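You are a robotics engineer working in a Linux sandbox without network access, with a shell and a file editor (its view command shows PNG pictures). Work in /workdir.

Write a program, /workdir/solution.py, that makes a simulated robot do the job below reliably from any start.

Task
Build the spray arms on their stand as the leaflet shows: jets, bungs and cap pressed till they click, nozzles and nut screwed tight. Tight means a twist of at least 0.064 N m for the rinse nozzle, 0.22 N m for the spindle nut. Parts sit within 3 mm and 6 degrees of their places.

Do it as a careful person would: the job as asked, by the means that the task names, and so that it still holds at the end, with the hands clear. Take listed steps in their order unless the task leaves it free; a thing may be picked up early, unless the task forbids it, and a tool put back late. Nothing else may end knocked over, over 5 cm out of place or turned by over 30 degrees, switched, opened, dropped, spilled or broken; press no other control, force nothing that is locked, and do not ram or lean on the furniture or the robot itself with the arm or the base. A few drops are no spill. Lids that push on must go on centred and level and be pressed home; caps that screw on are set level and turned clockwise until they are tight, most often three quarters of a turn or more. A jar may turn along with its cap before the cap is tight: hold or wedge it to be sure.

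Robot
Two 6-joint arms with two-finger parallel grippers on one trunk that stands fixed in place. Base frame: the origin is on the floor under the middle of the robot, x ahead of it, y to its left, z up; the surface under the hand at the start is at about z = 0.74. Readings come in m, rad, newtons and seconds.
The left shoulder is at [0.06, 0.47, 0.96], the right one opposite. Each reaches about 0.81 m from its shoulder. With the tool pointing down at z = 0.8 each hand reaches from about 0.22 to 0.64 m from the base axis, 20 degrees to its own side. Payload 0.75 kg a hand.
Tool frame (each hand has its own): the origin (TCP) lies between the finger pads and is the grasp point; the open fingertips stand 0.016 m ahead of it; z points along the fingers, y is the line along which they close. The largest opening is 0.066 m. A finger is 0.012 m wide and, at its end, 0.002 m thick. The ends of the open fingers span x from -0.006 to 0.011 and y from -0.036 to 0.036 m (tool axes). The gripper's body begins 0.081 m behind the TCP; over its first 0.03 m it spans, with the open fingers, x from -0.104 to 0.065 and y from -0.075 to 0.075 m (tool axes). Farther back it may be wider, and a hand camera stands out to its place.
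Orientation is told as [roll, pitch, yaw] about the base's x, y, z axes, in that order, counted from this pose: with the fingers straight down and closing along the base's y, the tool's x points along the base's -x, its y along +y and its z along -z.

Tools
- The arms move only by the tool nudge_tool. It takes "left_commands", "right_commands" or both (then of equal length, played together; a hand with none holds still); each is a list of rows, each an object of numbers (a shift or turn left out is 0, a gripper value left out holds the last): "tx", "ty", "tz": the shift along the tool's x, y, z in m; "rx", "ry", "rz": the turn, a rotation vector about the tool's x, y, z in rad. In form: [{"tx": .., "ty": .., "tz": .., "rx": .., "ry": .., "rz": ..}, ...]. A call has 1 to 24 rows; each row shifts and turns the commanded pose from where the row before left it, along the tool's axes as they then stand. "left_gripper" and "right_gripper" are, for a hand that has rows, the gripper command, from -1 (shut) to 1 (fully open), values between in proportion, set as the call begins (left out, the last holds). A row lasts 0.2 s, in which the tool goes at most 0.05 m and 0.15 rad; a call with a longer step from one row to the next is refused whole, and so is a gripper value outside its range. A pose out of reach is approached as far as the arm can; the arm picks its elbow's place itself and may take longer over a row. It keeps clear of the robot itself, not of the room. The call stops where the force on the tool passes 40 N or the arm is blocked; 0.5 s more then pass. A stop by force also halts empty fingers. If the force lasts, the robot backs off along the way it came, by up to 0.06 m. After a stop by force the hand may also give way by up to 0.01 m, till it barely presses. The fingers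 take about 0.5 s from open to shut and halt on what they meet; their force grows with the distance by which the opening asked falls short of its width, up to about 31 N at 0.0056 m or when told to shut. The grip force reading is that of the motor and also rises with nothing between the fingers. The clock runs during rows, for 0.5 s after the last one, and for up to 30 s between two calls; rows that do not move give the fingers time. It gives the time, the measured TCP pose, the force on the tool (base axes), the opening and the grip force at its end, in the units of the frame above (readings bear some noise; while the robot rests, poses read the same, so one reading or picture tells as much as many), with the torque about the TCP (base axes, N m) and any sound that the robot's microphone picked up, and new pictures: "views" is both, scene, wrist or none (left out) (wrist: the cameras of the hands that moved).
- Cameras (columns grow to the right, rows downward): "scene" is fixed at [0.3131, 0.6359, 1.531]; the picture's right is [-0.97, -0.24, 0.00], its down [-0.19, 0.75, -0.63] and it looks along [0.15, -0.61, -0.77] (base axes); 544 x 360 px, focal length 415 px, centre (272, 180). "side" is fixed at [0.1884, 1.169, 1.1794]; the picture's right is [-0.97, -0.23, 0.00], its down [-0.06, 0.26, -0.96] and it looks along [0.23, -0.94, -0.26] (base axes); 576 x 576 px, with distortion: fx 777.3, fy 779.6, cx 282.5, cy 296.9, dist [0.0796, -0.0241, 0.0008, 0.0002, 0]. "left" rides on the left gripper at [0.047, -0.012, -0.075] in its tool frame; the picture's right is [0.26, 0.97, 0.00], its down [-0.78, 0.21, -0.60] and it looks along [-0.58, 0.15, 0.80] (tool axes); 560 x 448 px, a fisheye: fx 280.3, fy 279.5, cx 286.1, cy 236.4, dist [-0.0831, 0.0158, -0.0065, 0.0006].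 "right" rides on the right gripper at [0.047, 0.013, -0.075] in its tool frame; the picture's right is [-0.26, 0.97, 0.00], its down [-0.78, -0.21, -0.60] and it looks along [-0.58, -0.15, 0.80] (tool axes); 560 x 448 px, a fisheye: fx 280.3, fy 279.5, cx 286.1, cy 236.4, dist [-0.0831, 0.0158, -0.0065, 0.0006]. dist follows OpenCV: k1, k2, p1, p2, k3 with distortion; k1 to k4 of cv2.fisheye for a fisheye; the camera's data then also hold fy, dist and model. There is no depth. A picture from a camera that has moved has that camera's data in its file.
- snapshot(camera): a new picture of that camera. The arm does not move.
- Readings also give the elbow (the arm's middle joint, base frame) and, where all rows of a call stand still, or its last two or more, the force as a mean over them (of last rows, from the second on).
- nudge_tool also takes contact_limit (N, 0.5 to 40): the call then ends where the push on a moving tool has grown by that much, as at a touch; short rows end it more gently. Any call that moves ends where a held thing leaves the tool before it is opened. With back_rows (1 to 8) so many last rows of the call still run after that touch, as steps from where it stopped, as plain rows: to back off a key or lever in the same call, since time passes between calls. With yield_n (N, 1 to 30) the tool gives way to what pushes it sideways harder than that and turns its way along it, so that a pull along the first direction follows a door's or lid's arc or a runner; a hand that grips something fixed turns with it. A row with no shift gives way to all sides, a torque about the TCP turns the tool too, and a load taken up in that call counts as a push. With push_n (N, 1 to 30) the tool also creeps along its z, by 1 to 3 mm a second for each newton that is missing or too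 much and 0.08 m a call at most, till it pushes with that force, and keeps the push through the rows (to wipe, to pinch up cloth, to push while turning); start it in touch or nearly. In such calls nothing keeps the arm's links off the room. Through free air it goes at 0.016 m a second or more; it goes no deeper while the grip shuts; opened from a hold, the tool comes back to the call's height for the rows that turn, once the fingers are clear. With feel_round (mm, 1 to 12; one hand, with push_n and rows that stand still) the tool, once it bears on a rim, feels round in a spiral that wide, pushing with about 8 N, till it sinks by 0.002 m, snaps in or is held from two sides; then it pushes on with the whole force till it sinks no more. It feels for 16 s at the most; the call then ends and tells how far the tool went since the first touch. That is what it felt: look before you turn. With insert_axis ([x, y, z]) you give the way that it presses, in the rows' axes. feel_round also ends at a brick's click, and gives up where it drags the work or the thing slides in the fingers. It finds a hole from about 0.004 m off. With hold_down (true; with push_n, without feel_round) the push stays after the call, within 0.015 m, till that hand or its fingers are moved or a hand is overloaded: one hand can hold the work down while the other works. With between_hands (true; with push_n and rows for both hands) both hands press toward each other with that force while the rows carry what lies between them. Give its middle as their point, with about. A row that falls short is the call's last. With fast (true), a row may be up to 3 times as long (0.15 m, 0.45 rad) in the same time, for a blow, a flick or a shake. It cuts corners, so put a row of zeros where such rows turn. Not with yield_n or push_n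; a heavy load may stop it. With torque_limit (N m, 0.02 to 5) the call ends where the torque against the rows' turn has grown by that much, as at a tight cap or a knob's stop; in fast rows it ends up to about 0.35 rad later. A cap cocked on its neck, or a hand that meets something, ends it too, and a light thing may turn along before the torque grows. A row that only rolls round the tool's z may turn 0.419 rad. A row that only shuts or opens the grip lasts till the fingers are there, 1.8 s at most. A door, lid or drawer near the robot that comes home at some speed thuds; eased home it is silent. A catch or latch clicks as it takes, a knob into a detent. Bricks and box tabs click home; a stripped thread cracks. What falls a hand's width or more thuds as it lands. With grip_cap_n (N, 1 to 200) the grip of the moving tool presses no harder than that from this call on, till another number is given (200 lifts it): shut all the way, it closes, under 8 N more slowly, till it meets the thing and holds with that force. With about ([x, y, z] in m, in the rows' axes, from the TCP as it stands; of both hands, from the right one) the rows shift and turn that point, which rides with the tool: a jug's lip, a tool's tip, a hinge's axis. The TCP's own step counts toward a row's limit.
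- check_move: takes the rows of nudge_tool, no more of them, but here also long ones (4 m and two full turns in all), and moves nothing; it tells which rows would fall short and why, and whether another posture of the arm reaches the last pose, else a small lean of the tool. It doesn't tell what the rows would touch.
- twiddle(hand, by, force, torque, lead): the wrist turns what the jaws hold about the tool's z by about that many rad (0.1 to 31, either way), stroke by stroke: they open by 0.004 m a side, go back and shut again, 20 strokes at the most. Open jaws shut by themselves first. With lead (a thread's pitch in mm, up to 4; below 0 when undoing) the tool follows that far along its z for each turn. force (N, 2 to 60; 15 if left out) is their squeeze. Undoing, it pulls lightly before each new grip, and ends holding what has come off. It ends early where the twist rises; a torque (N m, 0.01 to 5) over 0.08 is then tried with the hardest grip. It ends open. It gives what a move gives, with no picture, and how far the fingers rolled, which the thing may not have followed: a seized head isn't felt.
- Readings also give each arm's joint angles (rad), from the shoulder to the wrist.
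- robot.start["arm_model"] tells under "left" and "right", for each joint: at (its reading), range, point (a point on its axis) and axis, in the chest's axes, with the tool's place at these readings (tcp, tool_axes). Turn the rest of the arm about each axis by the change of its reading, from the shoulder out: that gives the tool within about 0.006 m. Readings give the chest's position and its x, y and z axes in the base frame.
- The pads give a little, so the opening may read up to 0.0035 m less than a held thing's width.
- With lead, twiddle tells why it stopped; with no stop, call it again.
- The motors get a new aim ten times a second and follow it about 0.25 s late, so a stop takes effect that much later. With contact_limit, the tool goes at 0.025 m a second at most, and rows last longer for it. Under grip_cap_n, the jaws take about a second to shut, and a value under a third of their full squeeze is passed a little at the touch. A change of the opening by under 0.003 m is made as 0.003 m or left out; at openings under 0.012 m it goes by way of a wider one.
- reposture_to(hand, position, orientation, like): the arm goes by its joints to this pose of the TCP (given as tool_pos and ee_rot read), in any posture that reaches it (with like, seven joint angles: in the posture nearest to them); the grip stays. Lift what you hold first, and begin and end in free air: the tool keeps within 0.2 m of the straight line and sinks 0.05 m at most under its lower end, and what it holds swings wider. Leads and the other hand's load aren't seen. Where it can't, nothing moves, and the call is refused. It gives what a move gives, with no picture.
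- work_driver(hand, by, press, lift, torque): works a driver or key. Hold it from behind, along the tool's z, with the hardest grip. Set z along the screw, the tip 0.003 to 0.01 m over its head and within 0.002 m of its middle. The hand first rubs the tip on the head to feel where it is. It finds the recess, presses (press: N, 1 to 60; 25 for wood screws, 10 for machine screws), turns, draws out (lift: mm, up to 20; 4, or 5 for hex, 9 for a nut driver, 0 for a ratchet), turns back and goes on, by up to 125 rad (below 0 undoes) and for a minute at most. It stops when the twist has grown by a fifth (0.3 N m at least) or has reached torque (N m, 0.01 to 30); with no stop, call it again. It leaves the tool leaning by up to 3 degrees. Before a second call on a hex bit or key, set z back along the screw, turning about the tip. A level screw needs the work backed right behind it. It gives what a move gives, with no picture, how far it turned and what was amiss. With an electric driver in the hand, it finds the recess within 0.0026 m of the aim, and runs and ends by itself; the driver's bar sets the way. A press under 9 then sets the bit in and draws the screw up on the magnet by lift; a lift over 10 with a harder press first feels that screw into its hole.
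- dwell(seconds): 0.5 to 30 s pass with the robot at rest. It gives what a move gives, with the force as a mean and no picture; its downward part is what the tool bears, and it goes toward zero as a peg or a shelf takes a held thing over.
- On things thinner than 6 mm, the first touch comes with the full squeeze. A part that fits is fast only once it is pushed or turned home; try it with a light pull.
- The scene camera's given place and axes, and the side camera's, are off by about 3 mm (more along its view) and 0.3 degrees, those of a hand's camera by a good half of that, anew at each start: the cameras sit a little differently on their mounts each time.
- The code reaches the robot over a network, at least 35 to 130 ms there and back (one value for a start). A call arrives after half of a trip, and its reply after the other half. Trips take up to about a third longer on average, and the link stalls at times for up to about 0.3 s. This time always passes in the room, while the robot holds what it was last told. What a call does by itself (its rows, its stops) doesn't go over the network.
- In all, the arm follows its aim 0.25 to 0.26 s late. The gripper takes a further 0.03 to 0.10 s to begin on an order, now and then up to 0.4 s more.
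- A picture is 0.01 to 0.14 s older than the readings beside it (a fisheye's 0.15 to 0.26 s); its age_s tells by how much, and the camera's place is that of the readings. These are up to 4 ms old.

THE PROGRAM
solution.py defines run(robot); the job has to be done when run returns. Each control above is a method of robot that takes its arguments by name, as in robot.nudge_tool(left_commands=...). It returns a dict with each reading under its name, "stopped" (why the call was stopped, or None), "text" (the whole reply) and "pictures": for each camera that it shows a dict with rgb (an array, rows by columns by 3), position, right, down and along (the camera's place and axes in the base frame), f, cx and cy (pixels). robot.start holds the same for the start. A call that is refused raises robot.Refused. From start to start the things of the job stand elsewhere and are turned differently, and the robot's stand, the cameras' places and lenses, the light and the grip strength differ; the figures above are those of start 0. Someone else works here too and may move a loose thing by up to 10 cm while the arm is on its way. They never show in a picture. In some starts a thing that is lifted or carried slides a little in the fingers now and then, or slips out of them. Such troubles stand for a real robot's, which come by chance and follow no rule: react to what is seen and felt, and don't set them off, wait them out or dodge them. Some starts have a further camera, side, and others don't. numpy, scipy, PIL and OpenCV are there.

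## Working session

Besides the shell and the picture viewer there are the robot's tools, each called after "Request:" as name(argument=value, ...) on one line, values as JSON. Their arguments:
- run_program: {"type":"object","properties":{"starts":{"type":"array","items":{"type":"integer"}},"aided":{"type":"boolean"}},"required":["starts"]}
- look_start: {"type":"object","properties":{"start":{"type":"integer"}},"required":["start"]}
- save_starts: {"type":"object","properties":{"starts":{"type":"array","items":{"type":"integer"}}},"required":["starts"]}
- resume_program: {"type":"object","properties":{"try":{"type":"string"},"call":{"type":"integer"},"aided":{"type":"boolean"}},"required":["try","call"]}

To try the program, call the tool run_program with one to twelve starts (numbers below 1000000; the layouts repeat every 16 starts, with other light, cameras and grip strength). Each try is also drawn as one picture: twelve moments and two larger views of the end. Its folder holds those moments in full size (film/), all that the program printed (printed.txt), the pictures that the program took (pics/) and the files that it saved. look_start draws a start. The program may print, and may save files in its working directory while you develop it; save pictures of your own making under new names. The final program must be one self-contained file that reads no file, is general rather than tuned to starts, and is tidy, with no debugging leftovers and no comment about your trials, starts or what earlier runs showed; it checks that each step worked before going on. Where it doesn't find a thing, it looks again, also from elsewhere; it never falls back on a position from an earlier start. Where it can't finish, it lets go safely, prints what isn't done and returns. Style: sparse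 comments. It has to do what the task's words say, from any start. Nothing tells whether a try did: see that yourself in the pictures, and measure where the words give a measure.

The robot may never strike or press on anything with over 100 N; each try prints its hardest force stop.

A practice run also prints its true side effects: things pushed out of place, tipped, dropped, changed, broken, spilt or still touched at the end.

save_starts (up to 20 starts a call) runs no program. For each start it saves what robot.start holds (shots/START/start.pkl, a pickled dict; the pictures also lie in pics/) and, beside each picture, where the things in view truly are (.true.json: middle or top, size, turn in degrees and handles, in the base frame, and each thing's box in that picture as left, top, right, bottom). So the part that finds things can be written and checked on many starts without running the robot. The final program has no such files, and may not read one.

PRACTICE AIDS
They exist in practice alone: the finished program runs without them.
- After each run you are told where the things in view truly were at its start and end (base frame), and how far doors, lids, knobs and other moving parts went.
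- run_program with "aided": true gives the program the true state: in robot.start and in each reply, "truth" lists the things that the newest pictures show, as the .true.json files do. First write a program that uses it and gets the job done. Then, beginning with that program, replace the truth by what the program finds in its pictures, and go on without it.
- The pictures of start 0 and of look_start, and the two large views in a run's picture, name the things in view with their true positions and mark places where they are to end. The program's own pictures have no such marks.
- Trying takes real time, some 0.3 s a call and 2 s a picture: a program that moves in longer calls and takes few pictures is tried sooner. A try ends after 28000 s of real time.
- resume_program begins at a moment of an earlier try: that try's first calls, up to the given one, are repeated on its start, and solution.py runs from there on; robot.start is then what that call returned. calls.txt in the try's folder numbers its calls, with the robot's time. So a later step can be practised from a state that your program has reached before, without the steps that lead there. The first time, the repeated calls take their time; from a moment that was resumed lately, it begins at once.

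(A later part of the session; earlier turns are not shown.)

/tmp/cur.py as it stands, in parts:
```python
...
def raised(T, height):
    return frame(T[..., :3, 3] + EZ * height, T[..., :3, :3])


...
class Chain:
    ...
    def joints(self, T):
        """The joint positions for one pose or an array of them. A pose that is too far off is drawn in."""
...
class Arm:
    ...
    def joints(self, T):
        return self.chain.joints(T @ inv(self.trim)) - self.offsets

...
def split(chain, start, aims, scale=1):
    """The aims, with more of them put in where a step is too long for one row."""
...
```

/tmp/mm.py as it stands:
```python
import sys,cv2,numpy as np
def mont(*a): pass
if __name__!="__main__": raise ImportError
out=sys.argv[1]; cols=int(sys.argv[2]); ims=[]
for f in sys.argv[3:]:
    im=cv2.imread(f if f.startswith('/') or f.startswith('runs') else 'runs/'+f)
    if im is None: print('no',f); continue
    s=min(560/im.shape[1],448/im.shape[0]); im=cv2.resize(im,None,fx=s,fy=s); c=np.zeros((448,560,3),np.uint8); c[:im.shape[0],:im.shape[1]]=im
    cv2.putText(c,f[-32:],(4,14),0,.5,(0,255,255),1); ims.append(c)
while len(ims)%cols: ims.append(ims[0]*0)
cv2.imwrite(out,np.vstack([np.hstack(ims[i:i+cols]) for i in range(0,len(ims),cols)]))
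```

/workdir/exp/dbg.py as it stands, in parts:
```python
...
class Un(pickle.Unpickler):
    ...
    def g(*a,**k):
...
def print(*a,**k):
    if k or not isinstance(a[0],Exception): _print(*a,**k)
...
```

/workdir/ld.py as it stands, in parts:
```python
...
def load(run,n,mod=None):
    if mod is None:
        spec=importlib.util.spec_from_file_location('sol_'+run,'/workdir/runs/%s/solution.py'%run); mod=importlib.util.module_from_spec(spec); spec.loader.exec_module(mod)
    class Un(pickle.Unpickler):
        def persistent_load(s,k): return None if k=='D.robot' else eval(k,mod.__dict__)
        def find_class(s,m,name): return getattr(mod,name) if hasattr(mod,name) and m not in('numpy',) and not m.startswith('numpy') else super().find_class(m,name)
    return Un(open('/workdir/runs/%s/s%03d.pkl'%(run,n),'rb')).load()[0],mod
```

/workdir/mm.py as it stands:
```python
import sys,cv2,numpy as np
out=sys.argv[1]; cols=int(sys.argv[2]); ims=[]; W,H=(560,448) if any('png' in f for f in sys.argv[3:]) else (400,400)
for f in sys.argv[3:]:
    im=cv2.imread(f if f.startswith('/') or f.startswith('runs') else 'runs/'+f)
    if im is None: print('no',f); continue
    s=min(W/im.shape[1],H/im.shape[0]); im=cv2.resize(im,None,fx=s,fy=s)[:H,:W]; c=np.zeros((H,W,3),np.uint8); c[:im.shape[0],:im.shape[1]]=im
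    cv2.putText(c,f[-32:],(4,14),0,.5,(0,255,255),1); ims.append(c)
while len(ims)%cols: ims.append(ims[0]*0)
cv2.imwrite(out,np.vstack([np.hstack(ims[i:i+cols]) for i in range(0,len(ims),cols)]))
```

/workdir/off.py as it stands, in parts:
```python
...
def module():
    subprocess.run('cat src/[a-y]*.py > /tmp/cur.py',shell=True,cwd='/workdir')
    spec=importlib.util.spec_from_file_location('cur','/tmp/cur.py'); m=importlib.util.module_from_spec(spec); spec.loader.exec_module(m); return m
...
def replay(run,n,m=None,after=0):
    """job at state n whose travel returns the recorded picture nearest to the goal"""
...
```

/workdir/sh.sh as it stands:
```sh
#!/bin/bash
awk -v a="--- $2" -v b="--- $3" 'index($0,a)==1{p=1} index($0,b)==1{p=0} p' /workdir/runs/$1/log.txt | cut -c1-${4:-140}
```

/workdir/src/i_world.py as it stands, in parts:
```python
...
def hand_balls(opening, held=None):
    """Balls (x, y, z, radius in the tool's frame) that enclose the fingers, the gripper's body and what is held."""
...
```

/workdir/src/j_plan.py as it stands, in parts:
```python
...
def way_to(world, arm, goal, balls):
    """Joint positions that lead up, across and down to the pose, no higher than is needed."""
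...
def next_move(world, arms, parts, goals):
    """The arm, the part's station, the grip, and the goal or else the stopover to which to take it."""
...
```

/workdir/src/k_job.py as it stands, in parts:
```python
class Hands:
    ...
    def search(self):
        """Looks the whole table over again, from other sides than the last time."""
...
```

```bash
cd /workdir; ./sh.sh 033_start10 s028 s033 230 | grep -v "fit#" | head -120
```

```text
--- s028 call 654 t 1361 cpu 99
pick R nut(656,-167,746 t0 h-0 tr1) 6  @654 1361s
  settle [-1.5 -1.3 -2.3] [ 0.2 -0.3  0.7]
  grip 25.0 w32.0 g32 F[3. 1. 3.]
  -> True [651,-170,788 y60 t29] cost 2.1
place R goal nut x0 z92  @659 1374s
  insert R goal nut x0 z92 [420,30,830 y-91 t1] False  @660 1379s
    settle [-3.6 -1.  -5.8] [-0.2  0.7  1.4]
    lead [-0.4  1.5 -7.1] w32.0 g32 F[-3. -2.  0.]
    sunk [-0.7 -0.3 24.5]
    -> True [-1.2 -0.  10.2] [421,28,861 y-250 t30] w32.0 g32 F[2. 2. 8.]
  grip 41.5 w42.2 g0 F[2. 2. 0.]
  examine R goal nut x0 z92  @666 1389s
    => filled True done False proud 8.9 []
--- s029 call 667 t 1391 cpu 102
screw goal nut x0 z92  @667 1391s
  best_stroke  [L,R] nut(421,29,849 t0 h-91 tr1) R  @667 1391s
    -> [L,0,8.2,2.62]
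  settle [-2.1  1.  -0.4] [-1.1  0.5 -0.3]
  grip 25.0 w32.0 g32 F[-7.  6. -0.]
  twist 0.019 w32.0 g32 F[-4.  5.  3.] [-1.2  0.  -0.3]
  twist 0.103 w32.0 g31 F[-1.  2.  6.] [-0.3  1.8 -0.7]
  twist 0.041 w32.0 g31 F[ 2. -4. -2.] [ 1.4  0.9 -1.2]
  twist 0.038 w32.0 g32 F[ 7. -9. -1.] [ 1.3 -0.1 -1.3]
  grip 46.2 w45.9 g0 F[ 5. -6. -1.]
  settle [ 0.4 -0.1  1.6] ok
  grip 25.0 w32.6 g32 F[ 3. -3. -1.]
  twist 0.079 w32.6 g32 F[-3.  3.  0.] [ 0.1  0.5 -1.7]
  twist 0.044 w32.6 g32 F[-1. -0.  2.] [ 0.1  0.6 -2.2]
  twist -0.023 w32.6 g32 F[ 8. -9. -0.] [ 0.   0.6 -2.4]
  twist 0.020 w32.6 g32 F[ 8. -9. -0.] [-0.   0.5 -2.7]
  grip 46.2 w45.6 g0 F[ 4. -3. -1.]
  settle [-0.5 -0.9 -0.7] ok
  grip 25.0 w32.6 g26 F[ 2. -2.  0.]
  twist -0.004 w32.6 g26 F[-3.  4.  3.] [0.2 0.6 0.4]
  twist 0.019 w32.6 g26 F[-3.  4.  2.] [0.3 0.3 0. ]
  twist 0.040 w32.6 g26 F[ 6. -6.  0.] [-0.2  0.3 -0.5]
  twist -0.027 w32.6 g26 F[ 2. -3. -0.] [-0.4  0.6 -0.6]
  grip 46.2 w45.9 g0 F[ 0. -1. -1.]
  settle [ 0.7 -1.2  0.3] ok
  grip 25.0 w32.0 g32 F[ 2. -2. -1.]
  twist 0.035 w32.0 g32 F[-2.  2.  1.] [ 1.   1.  -0.4]
  twist 0.044 w32.0 g31 F[-2.  2. -0.] [ 0.6 -0.6 -0.9]
  twist -0.005 w32.0 g31 F[ 3. -4. -0.] [-0.7 -0.2 -1. ]
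  twist 0.010 w32.0 g31 F[ 2. -5. -0.] [-1.2  1.  -1.8]
  grip 46.2 w45.9 g0 F[ 3. -4. -0.]
  settle [ 0.1 -0.8  1. ] ok
  grip 25.0 w32.6 g32 F[ 2. -2. -2.]
  twist 0.088 w32.6 g31 F[-2.  1. -0.] [ 0.1  0.8 -1.3]
  twist 0.001 w32.6 g32 F[ 3. -2.  4.] [ 0.2  0.3 -1.7]
  twist 0.037 w32.6 g32 F[ 4. -5.  1.] [-0.2  0.4 -1.9]
  twist 0.084 w32.6 g32 F[ 6. -8.  0.] [-0.2  0.5 -2.2]
  grip 46.2 w45.6 g0 F[ 3. -5. -1.]
  settle [ 0.2 -0.3 -0.5] ok
  grip 25.0 w32.6 g26 F[ 8. -7. -1.]
  twist 0.088 w32.6 g26 F[ 3. -2.  3.] [ 0.4  1.  -0. ]
  twist 0.026 w32.6 g26 F[0. 1. 1.] [ 0.2  0.1 -0.6]
  twist 0.033 w32.6 g26 F[  8. -10.   1.] [-0.4  0.2 -0.9]
  twist 0.014 w32.6 g26 F[ 3. -5.  0.] [-0.5  0.7 -1.2]
  grip 46.2 w45.9 g0 F[ 1. -0. -2.]
  settle [-0.2 -1.2  1. ]
  grip 25.0 w32.0 g32 F[-3.  3.  2.]
  twist 0.027 w32.0 g32 F[-1.  2.  2.] [ 0.4  0.8 -1.4]
  twist 0.067 w32.0 g31 F[-3.  3.  0.] [ 0.3  0.1 -1.7]
  twist 0.200 w32.0 g32 F[ 3. -5. -2.] [-0.1  0.2 -1.9]
  grip 46.2 w45.9 g0 F[ 5. -5. -1.]
  settle [ 1.4 -0.1  0. ] ok
  grip 25.0 w32.6 g32 F[ 1. -1. -2.]
  twist 0.637 w32.0 g29 F[-6.  6.  3.] [ 0.9  1.9 -1. ]
  text left hand out of reach, approached as far as the arm can: row 1 (row 1: the arm can't take that pose from this posture; short by 0.0 m and 0.052 rad)
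  !! Trouble the left arm fell short: out of reach
recover   @725 1519s
--- s030 call 727 t 1521 cpu 104
screw goal nut x0 z92  @727 1521s
  best_stroke  [L,R] nut(421,29,849 t0 h-91 tr1) L  @727 1521s
    -> [L,0,7.85,2.62]
  settle [-0.4 -0.6 -0.3]
  grip 25.0 w32.0 g32 F[-2.  1.  1.]
  heard None stopped stopped in row 4 (left hand): the held thing left the tool; the commanded pose is now the measured one @731
  grip 46.2 w45.9 g0 F[ 1.  0. -0.]
  settle [-0.4  0.4  0.5] ok
  grip 25.0 w32.0 g31 F[ 2. -1. -1.]
  twist 0.681 w32.3 g32 F[ 0. -0.  0.] [ 5.4  1.6 -0.8]
  grip 46.2 w46.2 g0 F[-1.  1. -0.]
  settle [-0.4 -0.5  0.2] ok
  grip 25.0 w32.6 g32 F[ 4. -4. -1.]
  heard None stopped stopped in row 7 (left hand): the held thing left the tool; the commanded pose is now the measured one @740
  grip 46.2 w46.6 g0 F[-0. -1.  0.]
  settle [-0.   0.6  1.3] ok
  grip 25.0 w32.6 g26 F[ 5. -6.  1.]
  twist 0.646 w32.0 g30 F[ 3. -3.  1.] [ 5.4  2.2 -2. ]
  text left hand out of reach, approached as far as the arm can: row 1 (row 1: the arm is stretched; short by 0.0 m and 0.07 rad)
  !! Trouble the left arm fell short: out of reach
recover   @747 1554s
--- s031 call 749 t 1556 cpu 105
screw goal nut x0 z92  @749 1556s
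  best_stroke  [L,R] nut(422,29,849 t0 h-91 tr1) L  @749 1556s
    -> [L,0,7.33,2.62]
  settle [-0.6  0.4 -0.3]
  grip 25.0 w32.6 g32 F[-4.  4.  4.]
  twist 0.483 w29.2 g20 F[-19.  22.  12.] [-11.6   5.   -1.3]
  grip 46.2 w46.2 g0 F[-4.  4. -0.]
  settle [0.1 0.3 1.1] ok
  grip 25.0 w32.6 g31 F[ 4. -5. -0.]
  heard None stopped stopped in row 7 (left hand): the held thing left the tool; the commanded pose is now the measured one @757
  grip 46.2 w46.6 g0 F[-1.  0.  0.]
  settle [-10.  -11.6   0.6] [-10.  -11.9   0.7] [-10.3 -11.7   0.7]
  !! Trouble something is in the left hand's way
recover   @763 1584s
--- s032 call 765 t 1586 cpu 107
screw goal nut x0 z92  @765 1586s
  best_stroke  [L,R] nut(422,29,849 t0 h-91 tr1) L  @765 1586s
    -> [L,0.175,0.175,-2.09]
  settle [-1.7  1.1 -3.9] [-0.4  0.4  0.5]
  grip 25.0 w32.3 g32 F[-1.  2.  6.]
  twist 0.152 w32.3 g32 F[-5.  6.  3.] [-1.   2.7 -1.4]
  twist 0.126 w28.6 g19 F[-7. 12.  5.] [ 7.4 12.8 -1.9]
  grip 46.2 w46.2 g0 F[-3.  3. -0.]
  settle [ 0.7 -0.7  0.2] ok
  grip 25.0 w32.3 g31 F[-0.  1.  2.]
```

```bash
cd /workdir; cat src/d_chain.py; for s in 6 8 9 11 12 13 14 15 4 7 10; do grep -A2 "^screw goal nut" runs/033_start$s/log.txt | grep -- "->" | head -3 | tr '\n' ' '; echo $s; done; grep -h "text" runs/033_start*/log.txt | cut -c1-260 | sort | uniq -c | sort -rn | head -20
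```

```text
class Chain:
    """An arm's geometry. Joints: heading, upper arm from upright, elbow, forearm roll, wrist pitch, wrist roll."""

    LOW = np.array([-2.9, -1.5, 0.25, -2.9, 0.14, -2.95])
    HIGH = np.array([2.9, 1.41, 2.8, 2.9, 2.14, 2.95])

    def __init__(self, model, chest):
        point = np.array(model["point"])
        self.shoulder = point[1] + chest
        self.upper, self.fore = norm(point[3] - point[1]), norm(point[5] - point[3])
        self.hand = norm(model["tcp"] - point[5])
        self.used = [i for i, (low, high) in enumerate(model["range"]) if high > low]
        q = self.joints(frame(model["tcp"] + chest, nearest_turn(np.array(model["tool_axes"]).T)))
        self.signs = np.sign((self.links(q)[1] * np.array(model["axis"])[self.used]).sum(1))
        self.zero = q - self.signs * np.array(model["at"])[self.used]

    def from_readings(self, angles):
        return self.zero + self.signs * np.array(angles)[self.used]

    def links(self, q):
        R, p, axes, points = np.eye(3), self.shoulder, [], []
        for angle, axis, length in zip(q, (EZ, EY, EY, EZ, EY, EZ), (0, self.upper, self.fore, 0, 0, self.hand)):
            axes.append(R @ axis)
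            points.append(p)
            R = R @ turn(axis * angle)
            p = p + R[:, 2] * length
        return frame(p, R), np.array(axes), np.array(points)

    def pose(self, q):
        return self.links(q)[0]

    def jacobian(self, q, at=None):
        T, axes, points = self.links(q)
        return np.vstack([np.cross(axes, (T[:3, 3] if at is None else at) - points).T, axes.T])

    def joints(self, T):
        """The joint positions for one pose or an array of them. A pose that is too far off is drawn in."""
        d = T[..., :3, 3] - self.hand * T[..., :3, 2] - self.shoulder
        cosine = ((d * d).sum(-1) - self.upper ** 2 - self.fore ** 2) / (2 * self.upper * self.fore)
        bend = np.maximum(np.arccos(np.clip(cosine, -1, 1)), self.LOW[2])
        lift = np.arctan2(norm(d[..., :2], axis=-1), d[..., 2])
        lift = lift - np.arctan2(self.fore * np.sin(bend), self.upper + self.fore * np.cos(bend))
        M = spin(1, -lift - bend) @ spin(2, -heading(d)) @ T[..., :3, :3]
        return np.stack([heading(d), lift, bend, heading(M[..., 2]), np.arccos(np.clip(M[..., 2, 2], -1, 1)),
                         np.arctan2(M[..., 2, 1], -M[..., 2, 0])], -1)

    def slack(self, q):
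        return np.minimum(q - self.LOW, self.HIGH - q).min(-1)
    -> [L,0,8.2,2.44]     -> [L,0,7.85,2.62]     -> [L,0,7.33,2.62] 6
    -> [L,0,8.2,2.44]     -> [L,0,7.85,2.62]     -> [L,0,7.33,2.62] 8
    -> [R,0,3.84,-1.75] 9
    -> [R,0,3.84,-1.92] 11
    -> [R,0,3.84,-1.92] 12
    -> [R,0,3.84,-1.75] 13
    -> [R,0,3.67,-1.92] 14
    -> [R,0,3.67,-2.09] 15
    -> [R,0,3.84,-1.92] 4
    -> [R,0,3.67,-2.09] 7
    -> [L,0,8.2,2.62]     -> [L,0,7.85,2.62]     -> [L,0,7.33,2.62] 10
      4   text left hand out of reach, approached as far as the arm can: row 1 (row 1: the arm can't take that pose from this posture; short by 0.0 m and 0.052 rad)
      2   text left hand out of reach, approached as far as the arm can: row 1 (row 1: the arm can't take that pose from this posture; short by 0.0 m and 0.07 rad)
      1   text left hand out of reach, approached as far as the arm can: row 2 (row 2: joint 2 at its end (1 is at the shoulder); short by 0.005 m and 0.017 rad)
      1   text left hand out of reach, approached as far as the arm can: row 1 (row 1: the arm is stretched; short by 0.0 m and 0.07 rad)
```

```bash
cd /workdir; cat > tw2.py <<'E'
import glob,sys,re
kind=sys.argv[2]; last=int(sys.argv[3])
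for f in sorted(glob.glob('runs/%s_start*/log.txt'%sys.argv[1])):
    on=False; blocks=[]
    for l in open(f):
        s=l.strip()
        if s.startswith('screw goal '+kind): on=True; blocks.append([s.split()[3],[]]); continue
        if s.startswith('---'): on=False
        if not on: continue
        b=blocks[-1][1]
        if s.startswith('-> ['): blocks[-1][0]+=s[3:]
        elif s.startswith('grip') and int(re.search(r' g(-?\d+)',s).group(1))>8: b.append('g'+re.search(r' g(-?\d+)',s).group(1)+':')
        elif s.startswith('twist'):
            v=[float(x) for x in s[s.rindex('[')+1:-1].split()]; off=(v[0]**2+v[1]**2)**.5
            b[-1]+=' %.0f'%(100*float(s.split()[1]))+('!%d'%off if off>3.5 else '')
        elif 'left the tool' in s and s.startswith('heard'): b[-1]+=' OFF'
        elif s.startswith('!!'): b.append('TROUBLE')
        elif s.startswith('=>'): b.append('=>'+s.split()[4][0]+s.split()[6])
    for n,b in blocks[:4]: print(f[14:-8],n,len(b),' | '.join(b[-last:]))
E
python3 tw2.py 033 nut 5 | grep -v " 1 TROUBLE" | cut -c1-200; python3 tw2.py 033 nozzle 5 | cut -c1-170
```

```text
10 x0[L,0,8.2,2.62] 9 g32: 9 0 4 8 | g26: 9 3 3 1 | g32: 3 7 20 | g32: 64 | TROUBLE
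10 x0[L,0,7.85,2.62] 5 g32: OFF | g31: 68!5 | g32: OFF | g26: 65!5 | TROUBLE
10 x0[L,0,7.33,2.62] 3 g32: 48!12 | g31: OFF | TROUBLE
10 x0[L,0.175,0.175,-2.09] 3 g32: 15 13!14 | g31: 33 61 | TROUBLE
11 x0[R,0,3.84,-1.92] 10 g26: 7 12 11 6 | g32: 7 12 32 | g32: 72!5 | g32: 75 | =>T0.0
12 x0[R,0,3.84,-1.92] 10 g27: 7 5 -4 -5 | g27: 10 8 33 | g28: 49 | g28: 24!14 | =>T0.0
13 x0[R,0,3.84,-1.75] 11 g32: 2 2 10 | g32: 70 | g32: 17 46!6 | g33: 37 | =>T0.0
14 x0[R,0,3.67,-1.92] 11 g32: 5 -1 10 | g33: 77 | g28: 58 | g27: 1!13 | =>T0.0
15 x0[R,0,3.67,-2.09] 10 g32: 15 6 6 3 | g32: 6 4 51 | g33: 36 | g32: 34 | =>T0.0
4 x0[R,0,3.84,-1.92] 10 g33: 1 7 5 4 | g32: 6 6 54 | g32: 19 18!13 | g32: 44!10 | =>T0.0
6 x0[L,0,8.2,2.44] 9 g22: 2 10 6 7 | g23: 4 2 6 5 | g28: 6 9 44 | g28: 71 | TROUBLE
6 x0[L,0,7.33,2.62] 8 g27: OFF | g27: OFF | g28: OFF | g27: OFF | TROUBLE
6 x0[L,0.0873,0.175,-2.09] 5 g23: 49 | g28: 60 | g28: 55 | g27: 73!5 | TROUBLE
7 x0[R,0,3.67,-2.09] 10 g31: 3 5 7 1 | g30: 7 4 45 | g31: 43 | g30: -10!14 | =>T0.0
8 x0[L,0,8.2,2.44] 9 g33: 6 4 3 4 | g32: -0 5 1 6 | g32: 8 4 30 | g32: 54 | TROUBLE
8 x0[L,0,7.33,2.62] 3 g32: OFF | g32: 75!8 | TROUBLE
8 x0[L,0,0.175,-2.44] 3 g33: OFF | g33: OFF | TROUBLE
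9 x0[R,0,3.84,-1.75] 11 g23: 4 3 3 | g28: 62 | g23: 10!12 | g22: 62!4 | =>T0.0
10 x-118[R,0,4.01,-1.75] 7 g27: -0 9 1 8 | g27: 15 32 | g26: 20!3 | g28: 28!3 | =>T0.0
10 x-58[L,0,8.03,2.44] 8 g26: -4 16 | g28: 29 | g27: 29 | g27: 26 | =>T0.0
10 x118[L,0.436,0,-1.4] 19 g27: 18 22 | g28: 25 | g27: 23 12 | g27: 28 | =>T0.0
10 x58[L,0.262,0.175,-1.92] 16 g27: 17 10 | g27: 12 15 | g27: 11 9 | g27: 13 8 | =>T0.0
11 x-58[R,0,3.84,-1.75] 7 g28: 9 -1 -2 -0 | g28: 6 19 | g28: 14 32 | g27: 21 | =>T0.0
11 x-118[R,-0.175,1.57,-1.57] 11 g28: 12 15 | g28: 20 | g29: 31 | g29: 30 | =>T0.0
11 x58[R,0,3.67,-1.92] 7 g28: 10 6 -4 1 | g28: 4 17 | g28: 24!5 | g28: 22!3 | =>T0.0
11 x118[R,0.262,1.92,-0.175] 15 g28: 17 24 | g28: 16 12 | g28: 17 20 | g26: 8 23!3 | =>T0.0
12 x-118[R,0,1.92,-1.57] 9 g24: 6 4 1 | g24: 30 | g23: 24 | g23: 4 24!3 | =>T0.0
12 x-58[R,0,3.84,-1.75] 7 g24: -6 -6 -0 -2 | g24: -2 22 | g23: 28 | g23: 24 | =>T0.0
12 x58[R,0.175,2.27,-0.524] 11 g23: 3 17 | g23: 12 28 | g24: 13 34 | g23: 13 24 | =>T0.0
12 x118[R,0.349,1.75,-0.175] 16 g23: 24 | g24: 8 17 | g23: 13 13 | g23: 13 25 | =>T0.0
13 x-58[R,0,4.01,-1.75] 7 g27: 2 8 7 -5 | g28: 22 | g28: 26 | g29: 31 | =>T0.0
13 x-118[R,-0.0873,1.57,-1.57] 10 g28: 6 -3 | g28: 31 | g29: 27 | g29: 33 | =>T0.0
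13 x58[R,0,3.67,-1.92] 7 g28: -2 1 6 -7 | g27: -4 23 | g28: 19 | g28: 17 | =>T0.0
13 x118[R,0.175,2.27,-0.698] 11 g28: 15 11 | g29: 20 | g29: 20 | g29: 28 | =>T0.0
14 x-118[R,0,3.49,-2.09] 8 g27: -2 15 | g29: 25 | g28: 27 | g28: 30 | =>T0.0
14 x-58[R,0,3.67,-1.92] 7 g29: -0 4 2 5 | g28: -1 27 | g28: 28 | g29: 34 | =>T0.0
14 x58[L,0,8.2,2.44] 7 g29: 7 -3 5 5 | g27: 8 12 25!4 | g27: 14!3 25 | g27: 16 | =>T0.0
14 x118[L,0,8.2,2.62] 7 g28: 4 3 4 5 | g28: 4 38 | g29: 20 | g28: 24!4 | =>T0.0
15 x118[R,0,3.84,-1.92] 8 g28: 5 11 -3 -1 | g28: 26 | g28: 28 | g28: 20 | =>T0.0
15 x58[R,0,3.67,-1.92] 7 g28: -2 -2 9 8 | g27: 0 27 | g28: 15!4 | g27: 18!3 | =>T0.0
15 x-58[R,0.0873,2.09,-0.698] 10 g28: -2 4 | g30: 2 24 | g28: 23 | g28: 17 23 | =>T0.0
15 x-118[R,0.436,1.57,-0.349] 18 g28: -3 9 | g28: 9 5 | g28: 9 10 | g28: 20 2 | =>T0.0
4 x-58[R,0,3.67,-1.92] 7 g28: 1 1 -0 1 | g29: -6 19 | g29: 21 | g28: 17 | =>T0.0
4 x58[R,0,3.84,-1.75] 7 g28: 3 3 -0 5 | g28: 6 20 | g28: 29 | g28: 24!3 | =>T0.0
4 x-118[R,0,3.67,-2.09] 8 g28: -6 4 | g27: 21 | g28: 17 | g28: 30 | =>T0.0
4 x118[L,0,8.2,2.62] 7 g28: 5 1 -1 2 | g29: 9 23 | g28: 17 | g28: 27 | =>T0.0
6 x-118[R,0.175,4.01,-1.57] 7 g23: 2 -0 9 -6 | g24: 1 22 | g24: 12 27 | g24: 14 29 | =>T0.0
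6 x-58[R,0,3.84,-1.75] 8 g23: 1 11 | g24: 15!4 | g24: 22!4 | g23: 17!5 | =>T0.0
6 x58[L,0.175,0.349,-2.09] 12 g23: 3 17 | g23: 22 | g24: 23 | g24: 22 | =>T0.0
6 x118[L,0.436,0.175,-1.75] 19 g24: 19 16 | g23: 23 21 | g23: 35 | g23: 34 | =>T0.0
7 x-118[R,0.0873,3.84,-1.75] 7 g26: 2 -5 5 -2 | g27: -6 19 | g27: 9 26 | g26: 19!3 | =>T0.0
7 x-58[R,0,3.67,-1.92] 8 g26: -3 10 | g26: 22 | g26: 20 | g26: 20 | =>T0.0
7 x58[R,0,3.49,-2.09] 7 g26: 1 -2 -6 -5 | g26: -2 14 20 | g27: 18!5 | g26: 19!4 | =>T0.0
7 x118[R,0.262,1.92,-0.524] 12 g26: -3 14 16 | g26: 8 24 | g26: 18 32 | g26: 14 29!3 | =>T0.0
8 x-118[R,0,3.67,-1.92] 8 g28: -1 14 | g28: 27 | g28: 27 | g28: 24 | =>T0.0
8 x-58[R,0,3.67,-1.92] 7 g29: -4 -6 -0 5 | g28: -3 20 | g29: 23!3 | g28: 18 | =>T0.0
8 x58[L,0,8.2,2.62] 7 g28: -1 0 4 -2 | g27: 2 26 | g28: 27 | g27: 22 | =>T0.0
8 x118[L,0,8.2,2.62] 9 g28: 16 15 | g29: 16 15 | g29: 22 | g28: 24 | =>T0.0
9 x-58[R,0,3.84,-1.92] 7 g24: -4 0 2 1 5 | g23: 6 19 | g24: 25 | g23: 27 | =>T0.0
9 x-118[R,0,3.67,-1.92] 7 g24: 2 2 8 12 | g24: 0 18 | g23: 24 | g23: 20 | =>T0.0
9 x118[L,0,8.38,2.62] 7 g24: -0 -2 -7 -7 | g24: 18 | g24: 34!4 | g24: 17!4 | =>T0.0
9 x58[L,0,8.2,2.62] 7 g23: 0 1 6 0 | g25: 3 18 | g23: 20!3 | g23: 10 16!8 | =>T0.0
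```

```bash
cd /workdir; ./sh.sh 033_start1 s019 s021 260; ./sh.sh 033_start1 s021 s022 400 | grep -v fit#; ./sh.sh 033_start1 s012 s014 200 | head -30; ./sh.sh 033_start8 s019 s023 200 | grep -v "fit#.*stand"; grep -h "heard" runs/033_start*/log.txt | awk '{print $2}' | sort | uniq -c
```

```text
--- s019 call 335 t 774 cpu 68
pick R narrow arm(538,-339,749 t1 h-0 tr1) 69  @335 774s
  fit#89 pick 0.95 189 [-1.2 -0.2  1.1 -2.2  1.1  0.3] 
  settle [-0.1 -5.7 -2.1] [-0.3  3.5  1.7] [-1.1  1.6  0.5] [ 0.9  1.8 -0.7]
  grip 10.0 w13.9 g18 F[-8. -1.  3.]
  !! Trouble the fingers missed the narrow arm
recover   @342 791s
  grip 23.4 w23.9 g0 F[ 2.  1. -1.]
--- s020 call 345 t 794 cpu 68
inspect narrow arm(537,-339,751 t0 h-0 tr0)  @345 794s
  -> [ring(538,-274,753 t0 h0 tr1)] lost
--- s021 call 347 t 802 cpu 69
search   @347 802s
  stand stand(417,34,743 t0 h91 tr1) trays [tray(539,-280,742 t0 h-0 tr1),tray(538,280,742 t0 h-0 tr1)]
  nozzle(482,-221,757 t0 h0 tr1) nozzle(440,-193,752 t0 h0 tr1) nozzle(504,-392,749 t0 h-0 tr1) nozzle(542,-154,748 t0 h0 tr1) cap(597,-273,752 t0 h-0 tr1) nut(718,-175,748 t14 h-1 tr1) ring(537,-272,755 t0 h0 tr1)
examine L goal narrow arm x0 z70  @368 882s
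  => filled False done False proud 0.0 []
--- s012 call 229 t 535 cpu 50
pick L bung(620,264,754 t0 h-0 tr1) 1  @229 535s
  fit#60 pick 0.91 78 [ -1.7   0.8   0.3   0.6 -15.3  -0. ] 
  settle [-3.3  0.2 -0.7] [-1.4  1.1 -1.9] [0.1 2.8 0. ] [-1.  -1.4  0. ]
  grip 12.0 w20.8 g26 F[-1.  0.  1.]
  heard None stopped stopped in row 5 (left hand): the held thing left the tool; the commanded pose is now the measured one @237
  !! Trouble the left arm fell short: stopped in row 5 (left hand): the held thing left the tool; the commanded pose is now the measured one
recover   @238 554s
--- s013 call 240 t 556 cpu 50
inspect bung(619,266,755 t0 h-0 tr0)  @240 556s
  -> [bung(600,236,754 t180 h60 tr2)] 
--- s019 call 275 t 679 cpu 72
pick R narrow arm(487,-292,749 t0 h-1 tr1) 70  @275 679s
  fit#82 pick 0.99 196 [ -0.2  -0.8  -1.2 -17.   -1.8   3.3] 
  settle [-1.2 -1.2 -1.5] [0.3 0.1 0.1]
  grip 10.0 w19.8 g33 F[-6. -3.  2.]
  heard None stopped stopped in row 6 (right hand): the held thing left the tool; the commanded pose is now the measured one @280
  !! Trouble the right arm fell short: stopped in row 6 (right hand): the held thing left the tool; the commanded pose is now the measured one
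recover   @281 693s
--- s020 call 283 t 695 cpu 72
inspect narrow arm(491,-293,752 t0 h-0 tr0)  @283 695s
  -> [narrow arm(489,-294,749 t1 h-0 tr2)] 
--- s021 call 285 t 702 cpu 73
pick R narrow arm(489,-294,749 t1 h-0 tr2) 70  @285 702s
  fit#83 pick 0.89 178 [ -1.1  -1.1   0.2   5.7 -14.8   0.6] 
  settle [-0.7 -1.2 -0.1] [ 0.6 -0.  -0. ]
  grip 10.0 w19.8 g33 F[-5. -2.  2.]
  fit#84 check_held 0.91 152 [-0.9 -0.1  0.7 15.7  3.2  2.4] 
  -> True [483,-293,791 y-180 t-10] cost 1.6
place R goal narrow arm x0 z70  @290 715s
  fit#85 check_held 0.81 131 [ 0.  -0.   0.4  1.2  0.7 -1.6] 
  insert R goal narrow arm x0 z70 [397,33,809 y-258 t0] False  @293 732s
    settle [-1.9 -1.5  0.5] [-0.1  0.2 -1.7] [ 0.8 -0.9 -1.5]
    lead [ -0.   -2.  -13.7] w19.8 g33 F[-5. -6. -3.]
    sunk [-1.1  1.2 42.8]
    -> True [-1.5  0.5 -0.8] [398,26,827 y-77 t-10] w19.8 g33 F[-2. -3.  4.]
  grip 29.3 w29.7 g0 F[1. 1. 2.]
  examine R goal narrow arm x0 z70  @301 744s
    fit#88 behold 0.94 131 [ 0.1  0.1 -1.7 -6.3 -0.8 -0.5] 
    => filled True done True proud 0.0 [([397.0, 37.0, 817.0], 0, 103.0)]
--- s022 call 302 t 748 cpu 76
inspect nozzle(190,-532,751 t90 h42 tr0)  @302 748s
  -> [ring(489,-173,753 t0 h0 tr1)] lost
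     16 None
    104 snap
```

```bash
cd /workdir; cat > st1.py <<'E'
import glob,sys,re,numpy as np
rows=[]
for run in sys.argv[1:]:
  for f in sorted(glob.glob('runs/%s_start*/log.txt'%run)):
    cur=None
    for l in open(f):
        s=l.strip()
        if s.startswith('---'): st=s.split()[1]
        if s.startswith('pick '): cur=s; got=None
        elif cur and s.startswith('settle') and got is None:
            got=[np.array(v.split(),float) for v in re.findall(r'\[([^\]]*)\]',s)]
        elif cur and (s.startswith('-> True') or s.startswith('!!')) and got:
            m=re.search(r'y(-?\d+) t(-?\d+)',s); yaw=np.radians(float(m.group(1))+90) if m else np.nan
            c=np.array([np.cos(yaw),np.sin(yaw)])
            rows.append((np.hypot(*got[0][:2]),abs(got[0][:2]@c),len(got),f[5:-8],st,cur[5:45],s[:50],[g.tolist() for g in got])); cur=None
a=np.array([r[:3] for r in rows]); print(len(a),'lateral pct',np.percentile(a[:,0],[50,75,90,95,99]),'closing',np.nanpercentile(a[:,1],[50,75,90,95,99]),'tries',np.bincount(a[:,2].astype(int)))
for r in sorted(rows,key=lambda r:-r[0])[:14]: print('%.1f %.1f'%r[:2],*r[3:])
E
python3 st1.py 032 033 | cut -c1-230
```

```text
396 lateral pct [1.14017543 1.6186326  2.28035085 2.70921343 3.42478544] closing [0.60835649 1.1        1.61383792 2.0229377  2.54520671] tries [  0 155 127  66  48]
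5.7 nan 033_start1 s019 R narrow arm(538,-339,749 t1 h-0 tr1) 69 !! Trouble the fingers missed the narrow arm [[-0.1, -5.7, -2.1], [-0.3, 3.5, 1.7], [-1.1, 1.6, 0.5], [0.9, 1.8, -0.7]]
4.4 nan 032_start7 s017 L bung(412,112,749 t180 h-180 tr2) 43  @ !! Trouble the left arm fell short: stopped in row [[-3.5, -2.6, -42.3]]
3.6 1.1 033_start6 s009 L jet(482,400,746 t90 h173 tr1) 54  @154 -> True [481,400,788 y-8 t0] cost 0.7 [[-3.2, 1.6, -1.0], [0.0, 0.6, -1.5], [0.1, 0.7, 0.0]]
3.5 1.4 033_start1 s014 L bung(620,219,754 t0 h0 tr1) 2  @242 56 -> True [621,220,803 y-20 t10] cost 0.3 [[-3.5, -0.2, 0.3], [-0.2, 0.0, -0.1]]
3.4 2.8 033_start8 s039 R nut(617,-109,747 t0 h-0 tr1) 5  @609 1 -> True [617,-111,792 y50 t25] cost 1.1 [[0.9, -3.3, -1.8], [-0.5, -1.3, -1.6], [1.6, -1.1, 0.1], [-0.6, 1.4, -1.3]]
3.3 nan 033_start1 s012 L bung(620,264,754 t0 h-0 tr1) 1  @229 5 !! Trouble the left arm fell short: stopped in row [[-3.3, 0.2, -0.7], [-1.4, 1.1, -1.9], [0.1, 2.8, 0.0], [-1.0, -1.4, 0.0]]
3.3 1.5 032_start11 s015 L bung(522,111,749 t90 h-97 tr1) 72  @21 -> True [523,112,788 y-8 t5] cost 0.2 [[-2.7, 1.9, -2.4], [0.9, -0.9, 1.2], [-0.4, -0.3, -0.1]]
3.3 2.5 032_start11 s021 L bung(530,160,755 t90 h178 tr1) 72  @27 -> True [529,158,796 y-92 t4] cost 0.2 [[-2.6, -2.0, -0.7], [-1.2, -0.3, 0.5], [-1.7, 1.2, -0.1], [-0.5, 0.3, 0.2]]
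3.3 2.2 033_start7 s020 R nozzle(312,-300,752 t0 h-0 tr1) 0  @34 -> True [316,-298,799 y10 t0] cost 0.1 [[-2.0, -2.6, -0.1], [1.2, 0.2, -0.8], [-0.3, 0.7, 0.1]]
3.1 0.8 033_start1 s003 R ring(538,-219,754 t0 h0 tr1) 4  @69 17 -> True [537,-220,798 y60 t20] cost 0.4 [[-2.2, -2.2, 0.5], [-0.3, -0.4, 0.8]]
3.1 0.6 033_start10 s019 R nozzle(514,-158,750 t0 h0 tr1) 1  @369 -> True [515,-156,797 y40 t5] cost 0.1 [[-1.9, -2.4, -1.3], [1.1, -1.9, -1.1], [0.2, -0.6, -0.5]]
3.0 0.6 033_start11 s029 R ring(433,-320,753 t0 h0 tr1) 0  @562 1 -> True [435,-316,796 y60 t0] cost 0.1 [[-2.0, -2.3, 0.0], [-0.4, -0.6, -0.5]]
3.0 1.0 032_start7 s005 L jet(365,213,756 t0 h0 tr1) 0  @75 205s -> True [368,210,803 y-40 t0] cost 0.1 [[-2.8, 1.0, -3.0], [1.5, -0.6, 0.6], [0.2, -0.1, 0.1]]
2.9 0.5 032_start1 s019 L bung(478,159,746 t55 h-169 tr2) 63  @3 -> True [477,158,792 y12 t9] cost 3.6 [[-2.9, -0.1, -0.7], [0.8, -0.3, 0.7]]
```

```bash
cd /workdir; sed -n 350,372p runs/033_start1/calls.txt | cut -c1-200 | head -5; grep -n "" runs/033_start1/calls.txt | sed -n 333,348p | cut -c1-220; ls runs/033_start1/pics | awk -F_ '$1>=340 && $1<=366' | grep png | tr '\n' ' '
```

```text
350 815.6 s nudge_tool
351 816.9 s nudge_tool
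352 822.2 s nudge_tool
353 825.4 s nudge_tool
354 829.1 s nudge_tool
333:333 769.9 s nudge_tool
334:334 771.1 s nudge_tool
335:335 773.8 s nudge_tool
336:336 779.9 s nudge_tool
337:337 780.9 s nudge_tool
338:338 783.3 s nudge_tool
339:339 785.4 s nudge_tool
340:340 787.5 s nudge_tool
341:341 789.5 s nudge_tool
342:342 791.1 s nudge_tool
343:343 791.9 s reposture_to
344:344 792.9 s nudge_tool
345:345 794.2 s nudge_tool
346:346 796.9 s nudge_tool
347:347 801.6 s nudge_tool
348:348 806.3 s nudge_tool
341_right.png 350_right.png 352_right.png 
```

```bash
cd /workdir; python3 mm.py /tmp/a.png 3 033_start1/pics/341_right.png 033_start1/pics/350_right.png 033_start1/pics/352_right.png; ls runs/033_start1/pics | awk -F_ '$1>=325 && $1<=341' | grep png | tr '\n' ' '; ./sh.sh 033_start1 s018 s019 150 | tail -22
```

```text
325_left.png 333_right.png 334_right.png 335_right.png 338_right.png 341_right.png --- s018 call 320 t 740 cpu 65
pick R spacer(420,-249,752 t0 h-0 tr1) 3  @320 740s
  fit#83 pick 0.86 77 [ -1.8  -0.2   0.9 -37.5 -21.3   0. ] 
  settle [ 1.5 -0.7  0.1] [-0.3 -0.3 -0.4]
  grip 11.5 w19.8 g23 F[-1. -2.  1.]
  fit#84 check_held 0.73 37 [ 0.2  0.1 -0.6  2.3 10.9 -0.6] 
  -> True [419,-247,796 y-20 t14] cost 0.3
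place R goal spacer x0 z50  @325 752s
  fit#85 check_held 0.74 39 [ 0.5 -0.1 -0.8  5.1 -9.9 -1.4] 
  fit#86 fit_stand 0.94 961 [-0.7  0.5  0.5 -6.6  1.3 -0.3 -0.5 -0.7  2. ] [ 0.6  0.1 -0.4  5. ]
  insert R goal spacer x0 z50 [416,35,790 y-269 t0] False  @326 757s
    settle [-0.1 -1.8  2. ] [ 0.5 -0.3  2.2] [-1.1  0.7  0.5]
    lead [ -1.9  -1.  -10.2] w19.8 g23 F[-5. -6. -1.]
    sunk [-1.9  0.9 64.4]
    -> True [-0.1  0.8 -0.2] [417,35,811 y22 t15] w19.8 g23 F[-2. -2.  8.]
  grip 29.3 w29.8 g0 F[-0.  1.  4.]
  examine R goal spacer x0 z50  @334 771s
    fit#87 fit_stand 0.78 498 [-0.2 -0.  -0.5 -7.6 -0.8  0.1  0.  -0.2 -0.3] [ 0.1  0.3 -0.6  4.6]
    fit#88 behold 0.63 36 [-0.1  0.  -0.7 -4.  -9.1 -0. ] 
    => filled True done True proud 0.0 [([418.0, 35.0, 800.0], 0, 42.0)]
```

View /tmp/a.png

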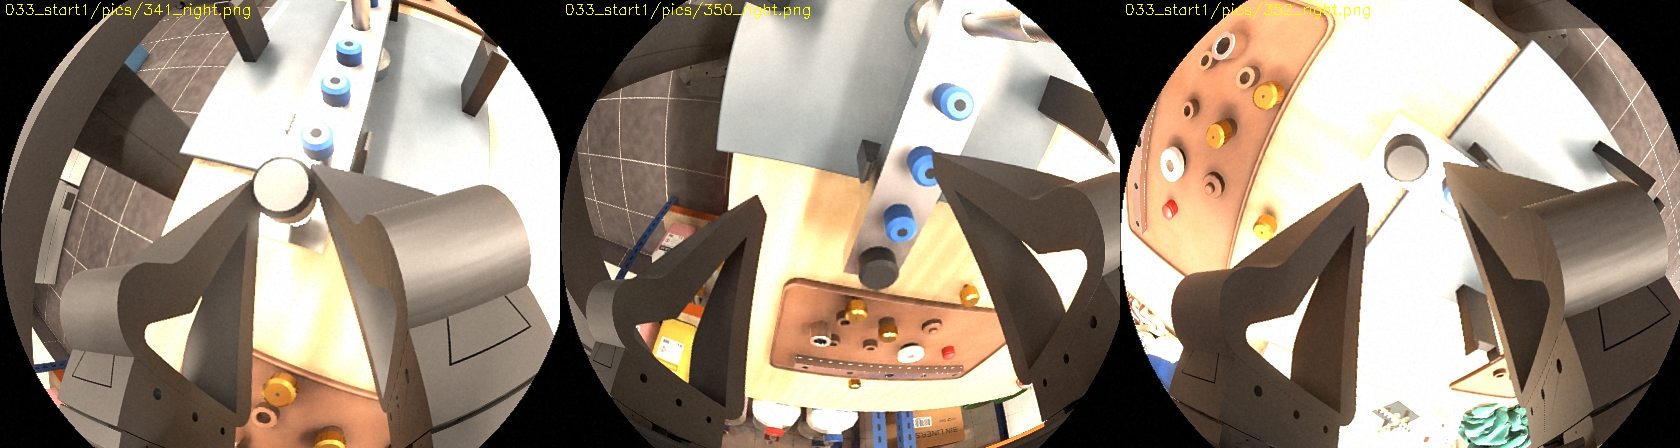

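```bash
cd /workdir; cat > pl.py <<'E'
import json,glob,sys,numpy as np
run,a,b=sys.argv[1],int(sys.argv[2]),int(sys.argv[3])
for f in sorted(glob.glob(f'runs/{run}/pics/*.json'),key=lambda f:int(f.split('/')[-1].split('_')[0])):
    k=int(f.split('/')[-1].split('_')[0])
    if a<=k<=b and 'true' not in f:
        d=json.load(open(f)); print(f.split('/')[-1][:-5],np.round(np.array(d['position'])*1e3).astype(int),end='; ')
print()
E
python3 pl.py 033_start1 352 410
```

```text
352_right [ 378 -124  923]; 367_right [ 332 -182  897]; 368_right [ 362 -211  861]; 372_right [ 361 -209  857]; 373_right [344  28 961]; 383_right [296  27 906]; 385_right [ 517 -324  880]; 394_right [ 478 -296  991]; 395_right [ 487 -386  991]; 396_right [ 346  -36 1032]; 397_right [432 -70 972]; 400_right [298  47 972]; 401_right [ 331 -114  988]; 402_right [ 479 -200  963]; 403_right [ 458 -226  972]; 404_right [ 468 -466  980]; 405_right [ 329 -401  985]; 406_right [ 349 -268  992]; 408_left [ 345  100 1030]; 409_left [302  20 971]; 
```

```bash
cd /workdir; python3 mm.py /tmp/a.png 3 033_start1/pics/385_right.png 033_start1/pics/394_right.png 033_start1/pics/395_right.png
```

```text
(no output)
```

View /tmp/a.png

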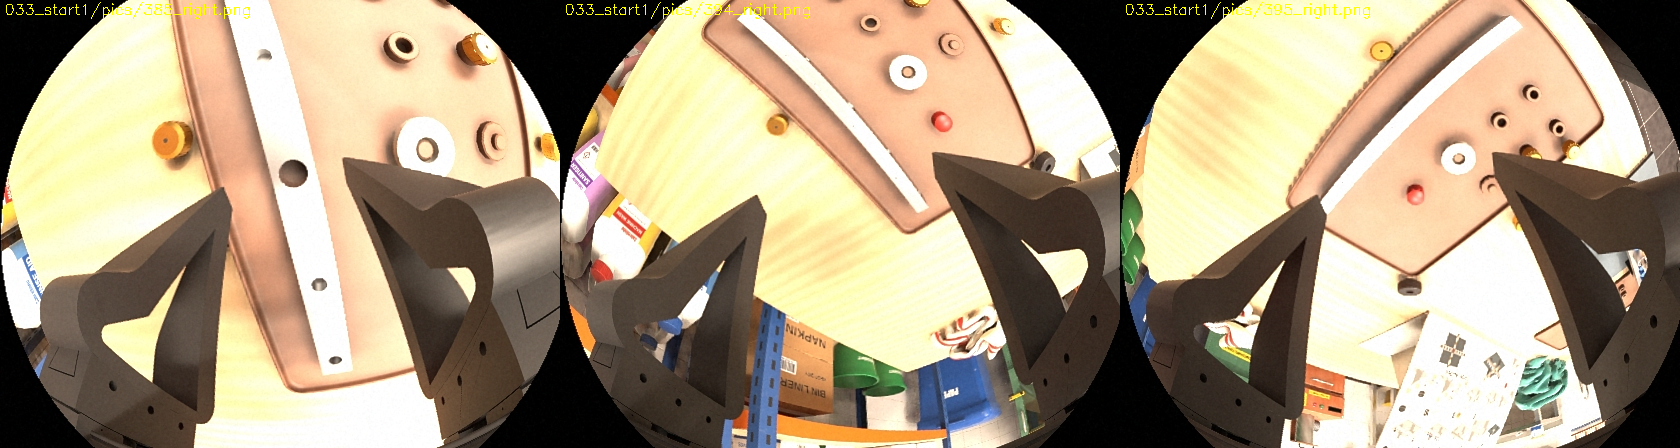

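```bash
cd /workdir; for f in runs/033_start*/log.txt runs/028_start*/log.txt; do grep -A6 "^pick R narrow" $f | grep -E "settle|-> |!!" | cut -c1-100 | tr '\n' ' ' | cut -c1-200; echo; done | grep settle; cat > t3.py <<'E'
from off import *
np.set_printoptions(precision=3,suppress=True,linewidth=200)
m=module(); job,m=replay('033_start1',19,m,380); w=job.world
p=[p for p in w.loose if p.kind is m.NARROW][0]
mv=m.next_move(w,job.arms,[p],[g for g in w.goals if g.kind is m.NARROW]); arm,st,grip,_=mv
T=st.tools[st.choice[1,grip]]; print(grip,st.cost[1,grip],arm.joints(T),arm.joints(m.raised(T,.035)),'from',arm.q, arm.aim-arm.q)
path=m.way_to(w,arm,m.raised(T,.035),m.hand_balls(.066)); print(np.array(path))
e=job.pic(385); print(arm.q)
E
python3 t3.py
```

```text
  settle [-0.1 -5.7 -2.1] [-0.3  3.5  1.7] [-1.1  1.6  0.5] [ 0.9  1.8 -0.7]   !! Trouble the fingers missed the narrow arm 
  settle [-0.5 -0.6  0.6]   -> True [537,-346,788 y-1 t-15] cost 1.9 
  settle [-0.1 -0.5 -1.1]   -> True [437,-384,793 y-0 t0] cost 0.4 
  settle [-1.5 -0.2 -0.1] [ 0.1 -0.8 -1. ]   -> True [482,-393,793 y2 t0] cost 0.3 
  settle [-1.9  0.1 -0.3] [-0.7  0.2 -0.1]   -> True [444,-388,793 y-0 t0] cost 0.2 
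  settle [-0.7 -0.5 -0.5]   -> True [444,-383,794 y-0 t0] cost 0.3 
  settle [-0.8 -1.4 -1.1] [-1.7  0.2 -1.2] [ 0.2 -0.4 -0.5]   -> True [542,-443,793 y-0 t0] cost 0.7 
  settle [-1.3 -0.8 -0.3] [-0.4 -0.9  0. ]   -> True [447,-432,792 y1 t0] cost 0.4 
  settle [-1.7 -1.  -0.6] [-0.5 -1.9 -0.2] [-0.2 -0.9  0.6]   -> True [492,-337,793 y-0 t-5] cost 0.5 
  settle [-0.6 -1.3 -0.1] [-1.2 -0.2 -1.1] [ 0.2 -0.4 -0.9]   -> True [440,-391,792 y-0 t0] cost 0.5 
  settle [-1.2 -1.2 -1.5] [0.3 0.1 0.1]   !! Trouble the right arm fell short: stopped in row 6 (right hand): the held thing left the tool;    settle [-0.7 -1.2 -0.1] [ 0.6 -0.  -0. ]   -> True [483,-
  settle [-0.5 -2.4  0.2] [ 0.  -0.7  0.2]   -> True [440,-349,791 y-2 t0] cost 0.5 
  settle [-1.3 -1.2  1.3] [-0.8 -0.2 -1.3] [-0.8 -1.3  0.6] [ 0.4 -0.5 -0.8]   -> True [440,-385,793 y0 t0] cost 0.3 
  settle [-0.2 -0.2 -0.1]   -> True [538,-346,789 y-1 t-15] cost 2.0 
  settle [ 0.1 -0.4 -0.5]   -> True [482,-393,792 y1 t0] cost 0.3 
  settle [-0.6 -1.6 -0.4] [ 0.1 -0.8  0. ]   -> True [543,-442,790 y-1 t0] cost 0.9 
  settle [-0.2 -0.4 -0.4]   -> True [451,-338,793 y-1 t-5] cost 0.5 
  settle [ 0.  -1.4 -0. ] [-0.1  0.3  0.3]   -> True [447,-388,791 y-0 t0] cost 0.2 
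  settle [-1.8  0.  -1.5] [-0.2 -0.3 -1.2] [-0.5 -0.5 -0.4]   -> True [447,-431,793 y0 t0] cost 0.4 
  settle [-1.6 -1.9 -1. ] [0.1 0.2 0.4]   -> True [442,-337,794 y0 t5] cost 0.5 
  settle [-0.9 -2.  -0.7] [ 0.5 -1.  -0.2] [-1.8  1.  -0.4] [ 1.6 -0.8 -0.3]   -> True [437,-390,792 y0 t5] cost 0.6 
  settle [-2.1 -1.  -0.9] [ 0.1  0.8 -0.3]   -> True [495,-292,790 y-1 t-10] cost 0.9 
69 0.8478503275859296 [0.259 1.164 0.846 0.026 1.367 0.214] [0.259 1.104 0.841 0.025 1.433 0.219] from [ 1.065  1.107  0.677 -0.076  1.321  0.871] [ 0.003  0.    -0.034  0.001  0.005  0.002]
[[ 1.065  1.089  0.653 -0.076  1.363  0.87 ]
 [ 1.065  1.075  0.621 -0.076  1.409  0.868]
 [ 1.065  1.07   0.607 -0.076  1.428  0.868]
 [ 1.018  1.066  0.616 -0.07   1.439  0.831]
 [ 0.931  1.059  0.632 -0.059  1.459  0.762]
 [ 0.844  1.051  0.649 -0.048  1.48   0.693]
 [ 0.756  1.044  0.665 -0.037  1.5    0.624]
 [ 0.669  1.036  0.682 -0.026  1.521  0.555]
 [ 0.582  1.029  0.698 -0.016  1.541  0.487]
 [ 0.495  1.022  0.715 -0.005  1.562  0.418]
 [ 0.407  1.014  0.731  0.006  1.582  0.349]
 [ 0.32   1.007  0.748  0.017  1.602  0.28 ]
 [ 0.276  1.003  0.756  0.022  1.613  0.245]
 [ 0.259  1.001  0.759  0.025  1.617  0.232]
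 [ 0.259  1.014  0.779  0.025  1.585  0.229]
 [ 0.259  1.042  0.81   0.025  1.525  0.225]
 [ 0.259  1.077  0.832  0.025  1.469  0.221]
 [ 0.259  1.096  0.839  0.025  1.443  0.22 ]
 [ 0.259  1.104  0.841  0.025  1.433  0.219]]
[0.26  1.102 0.84  0.013 1.446 0.22 ]
```

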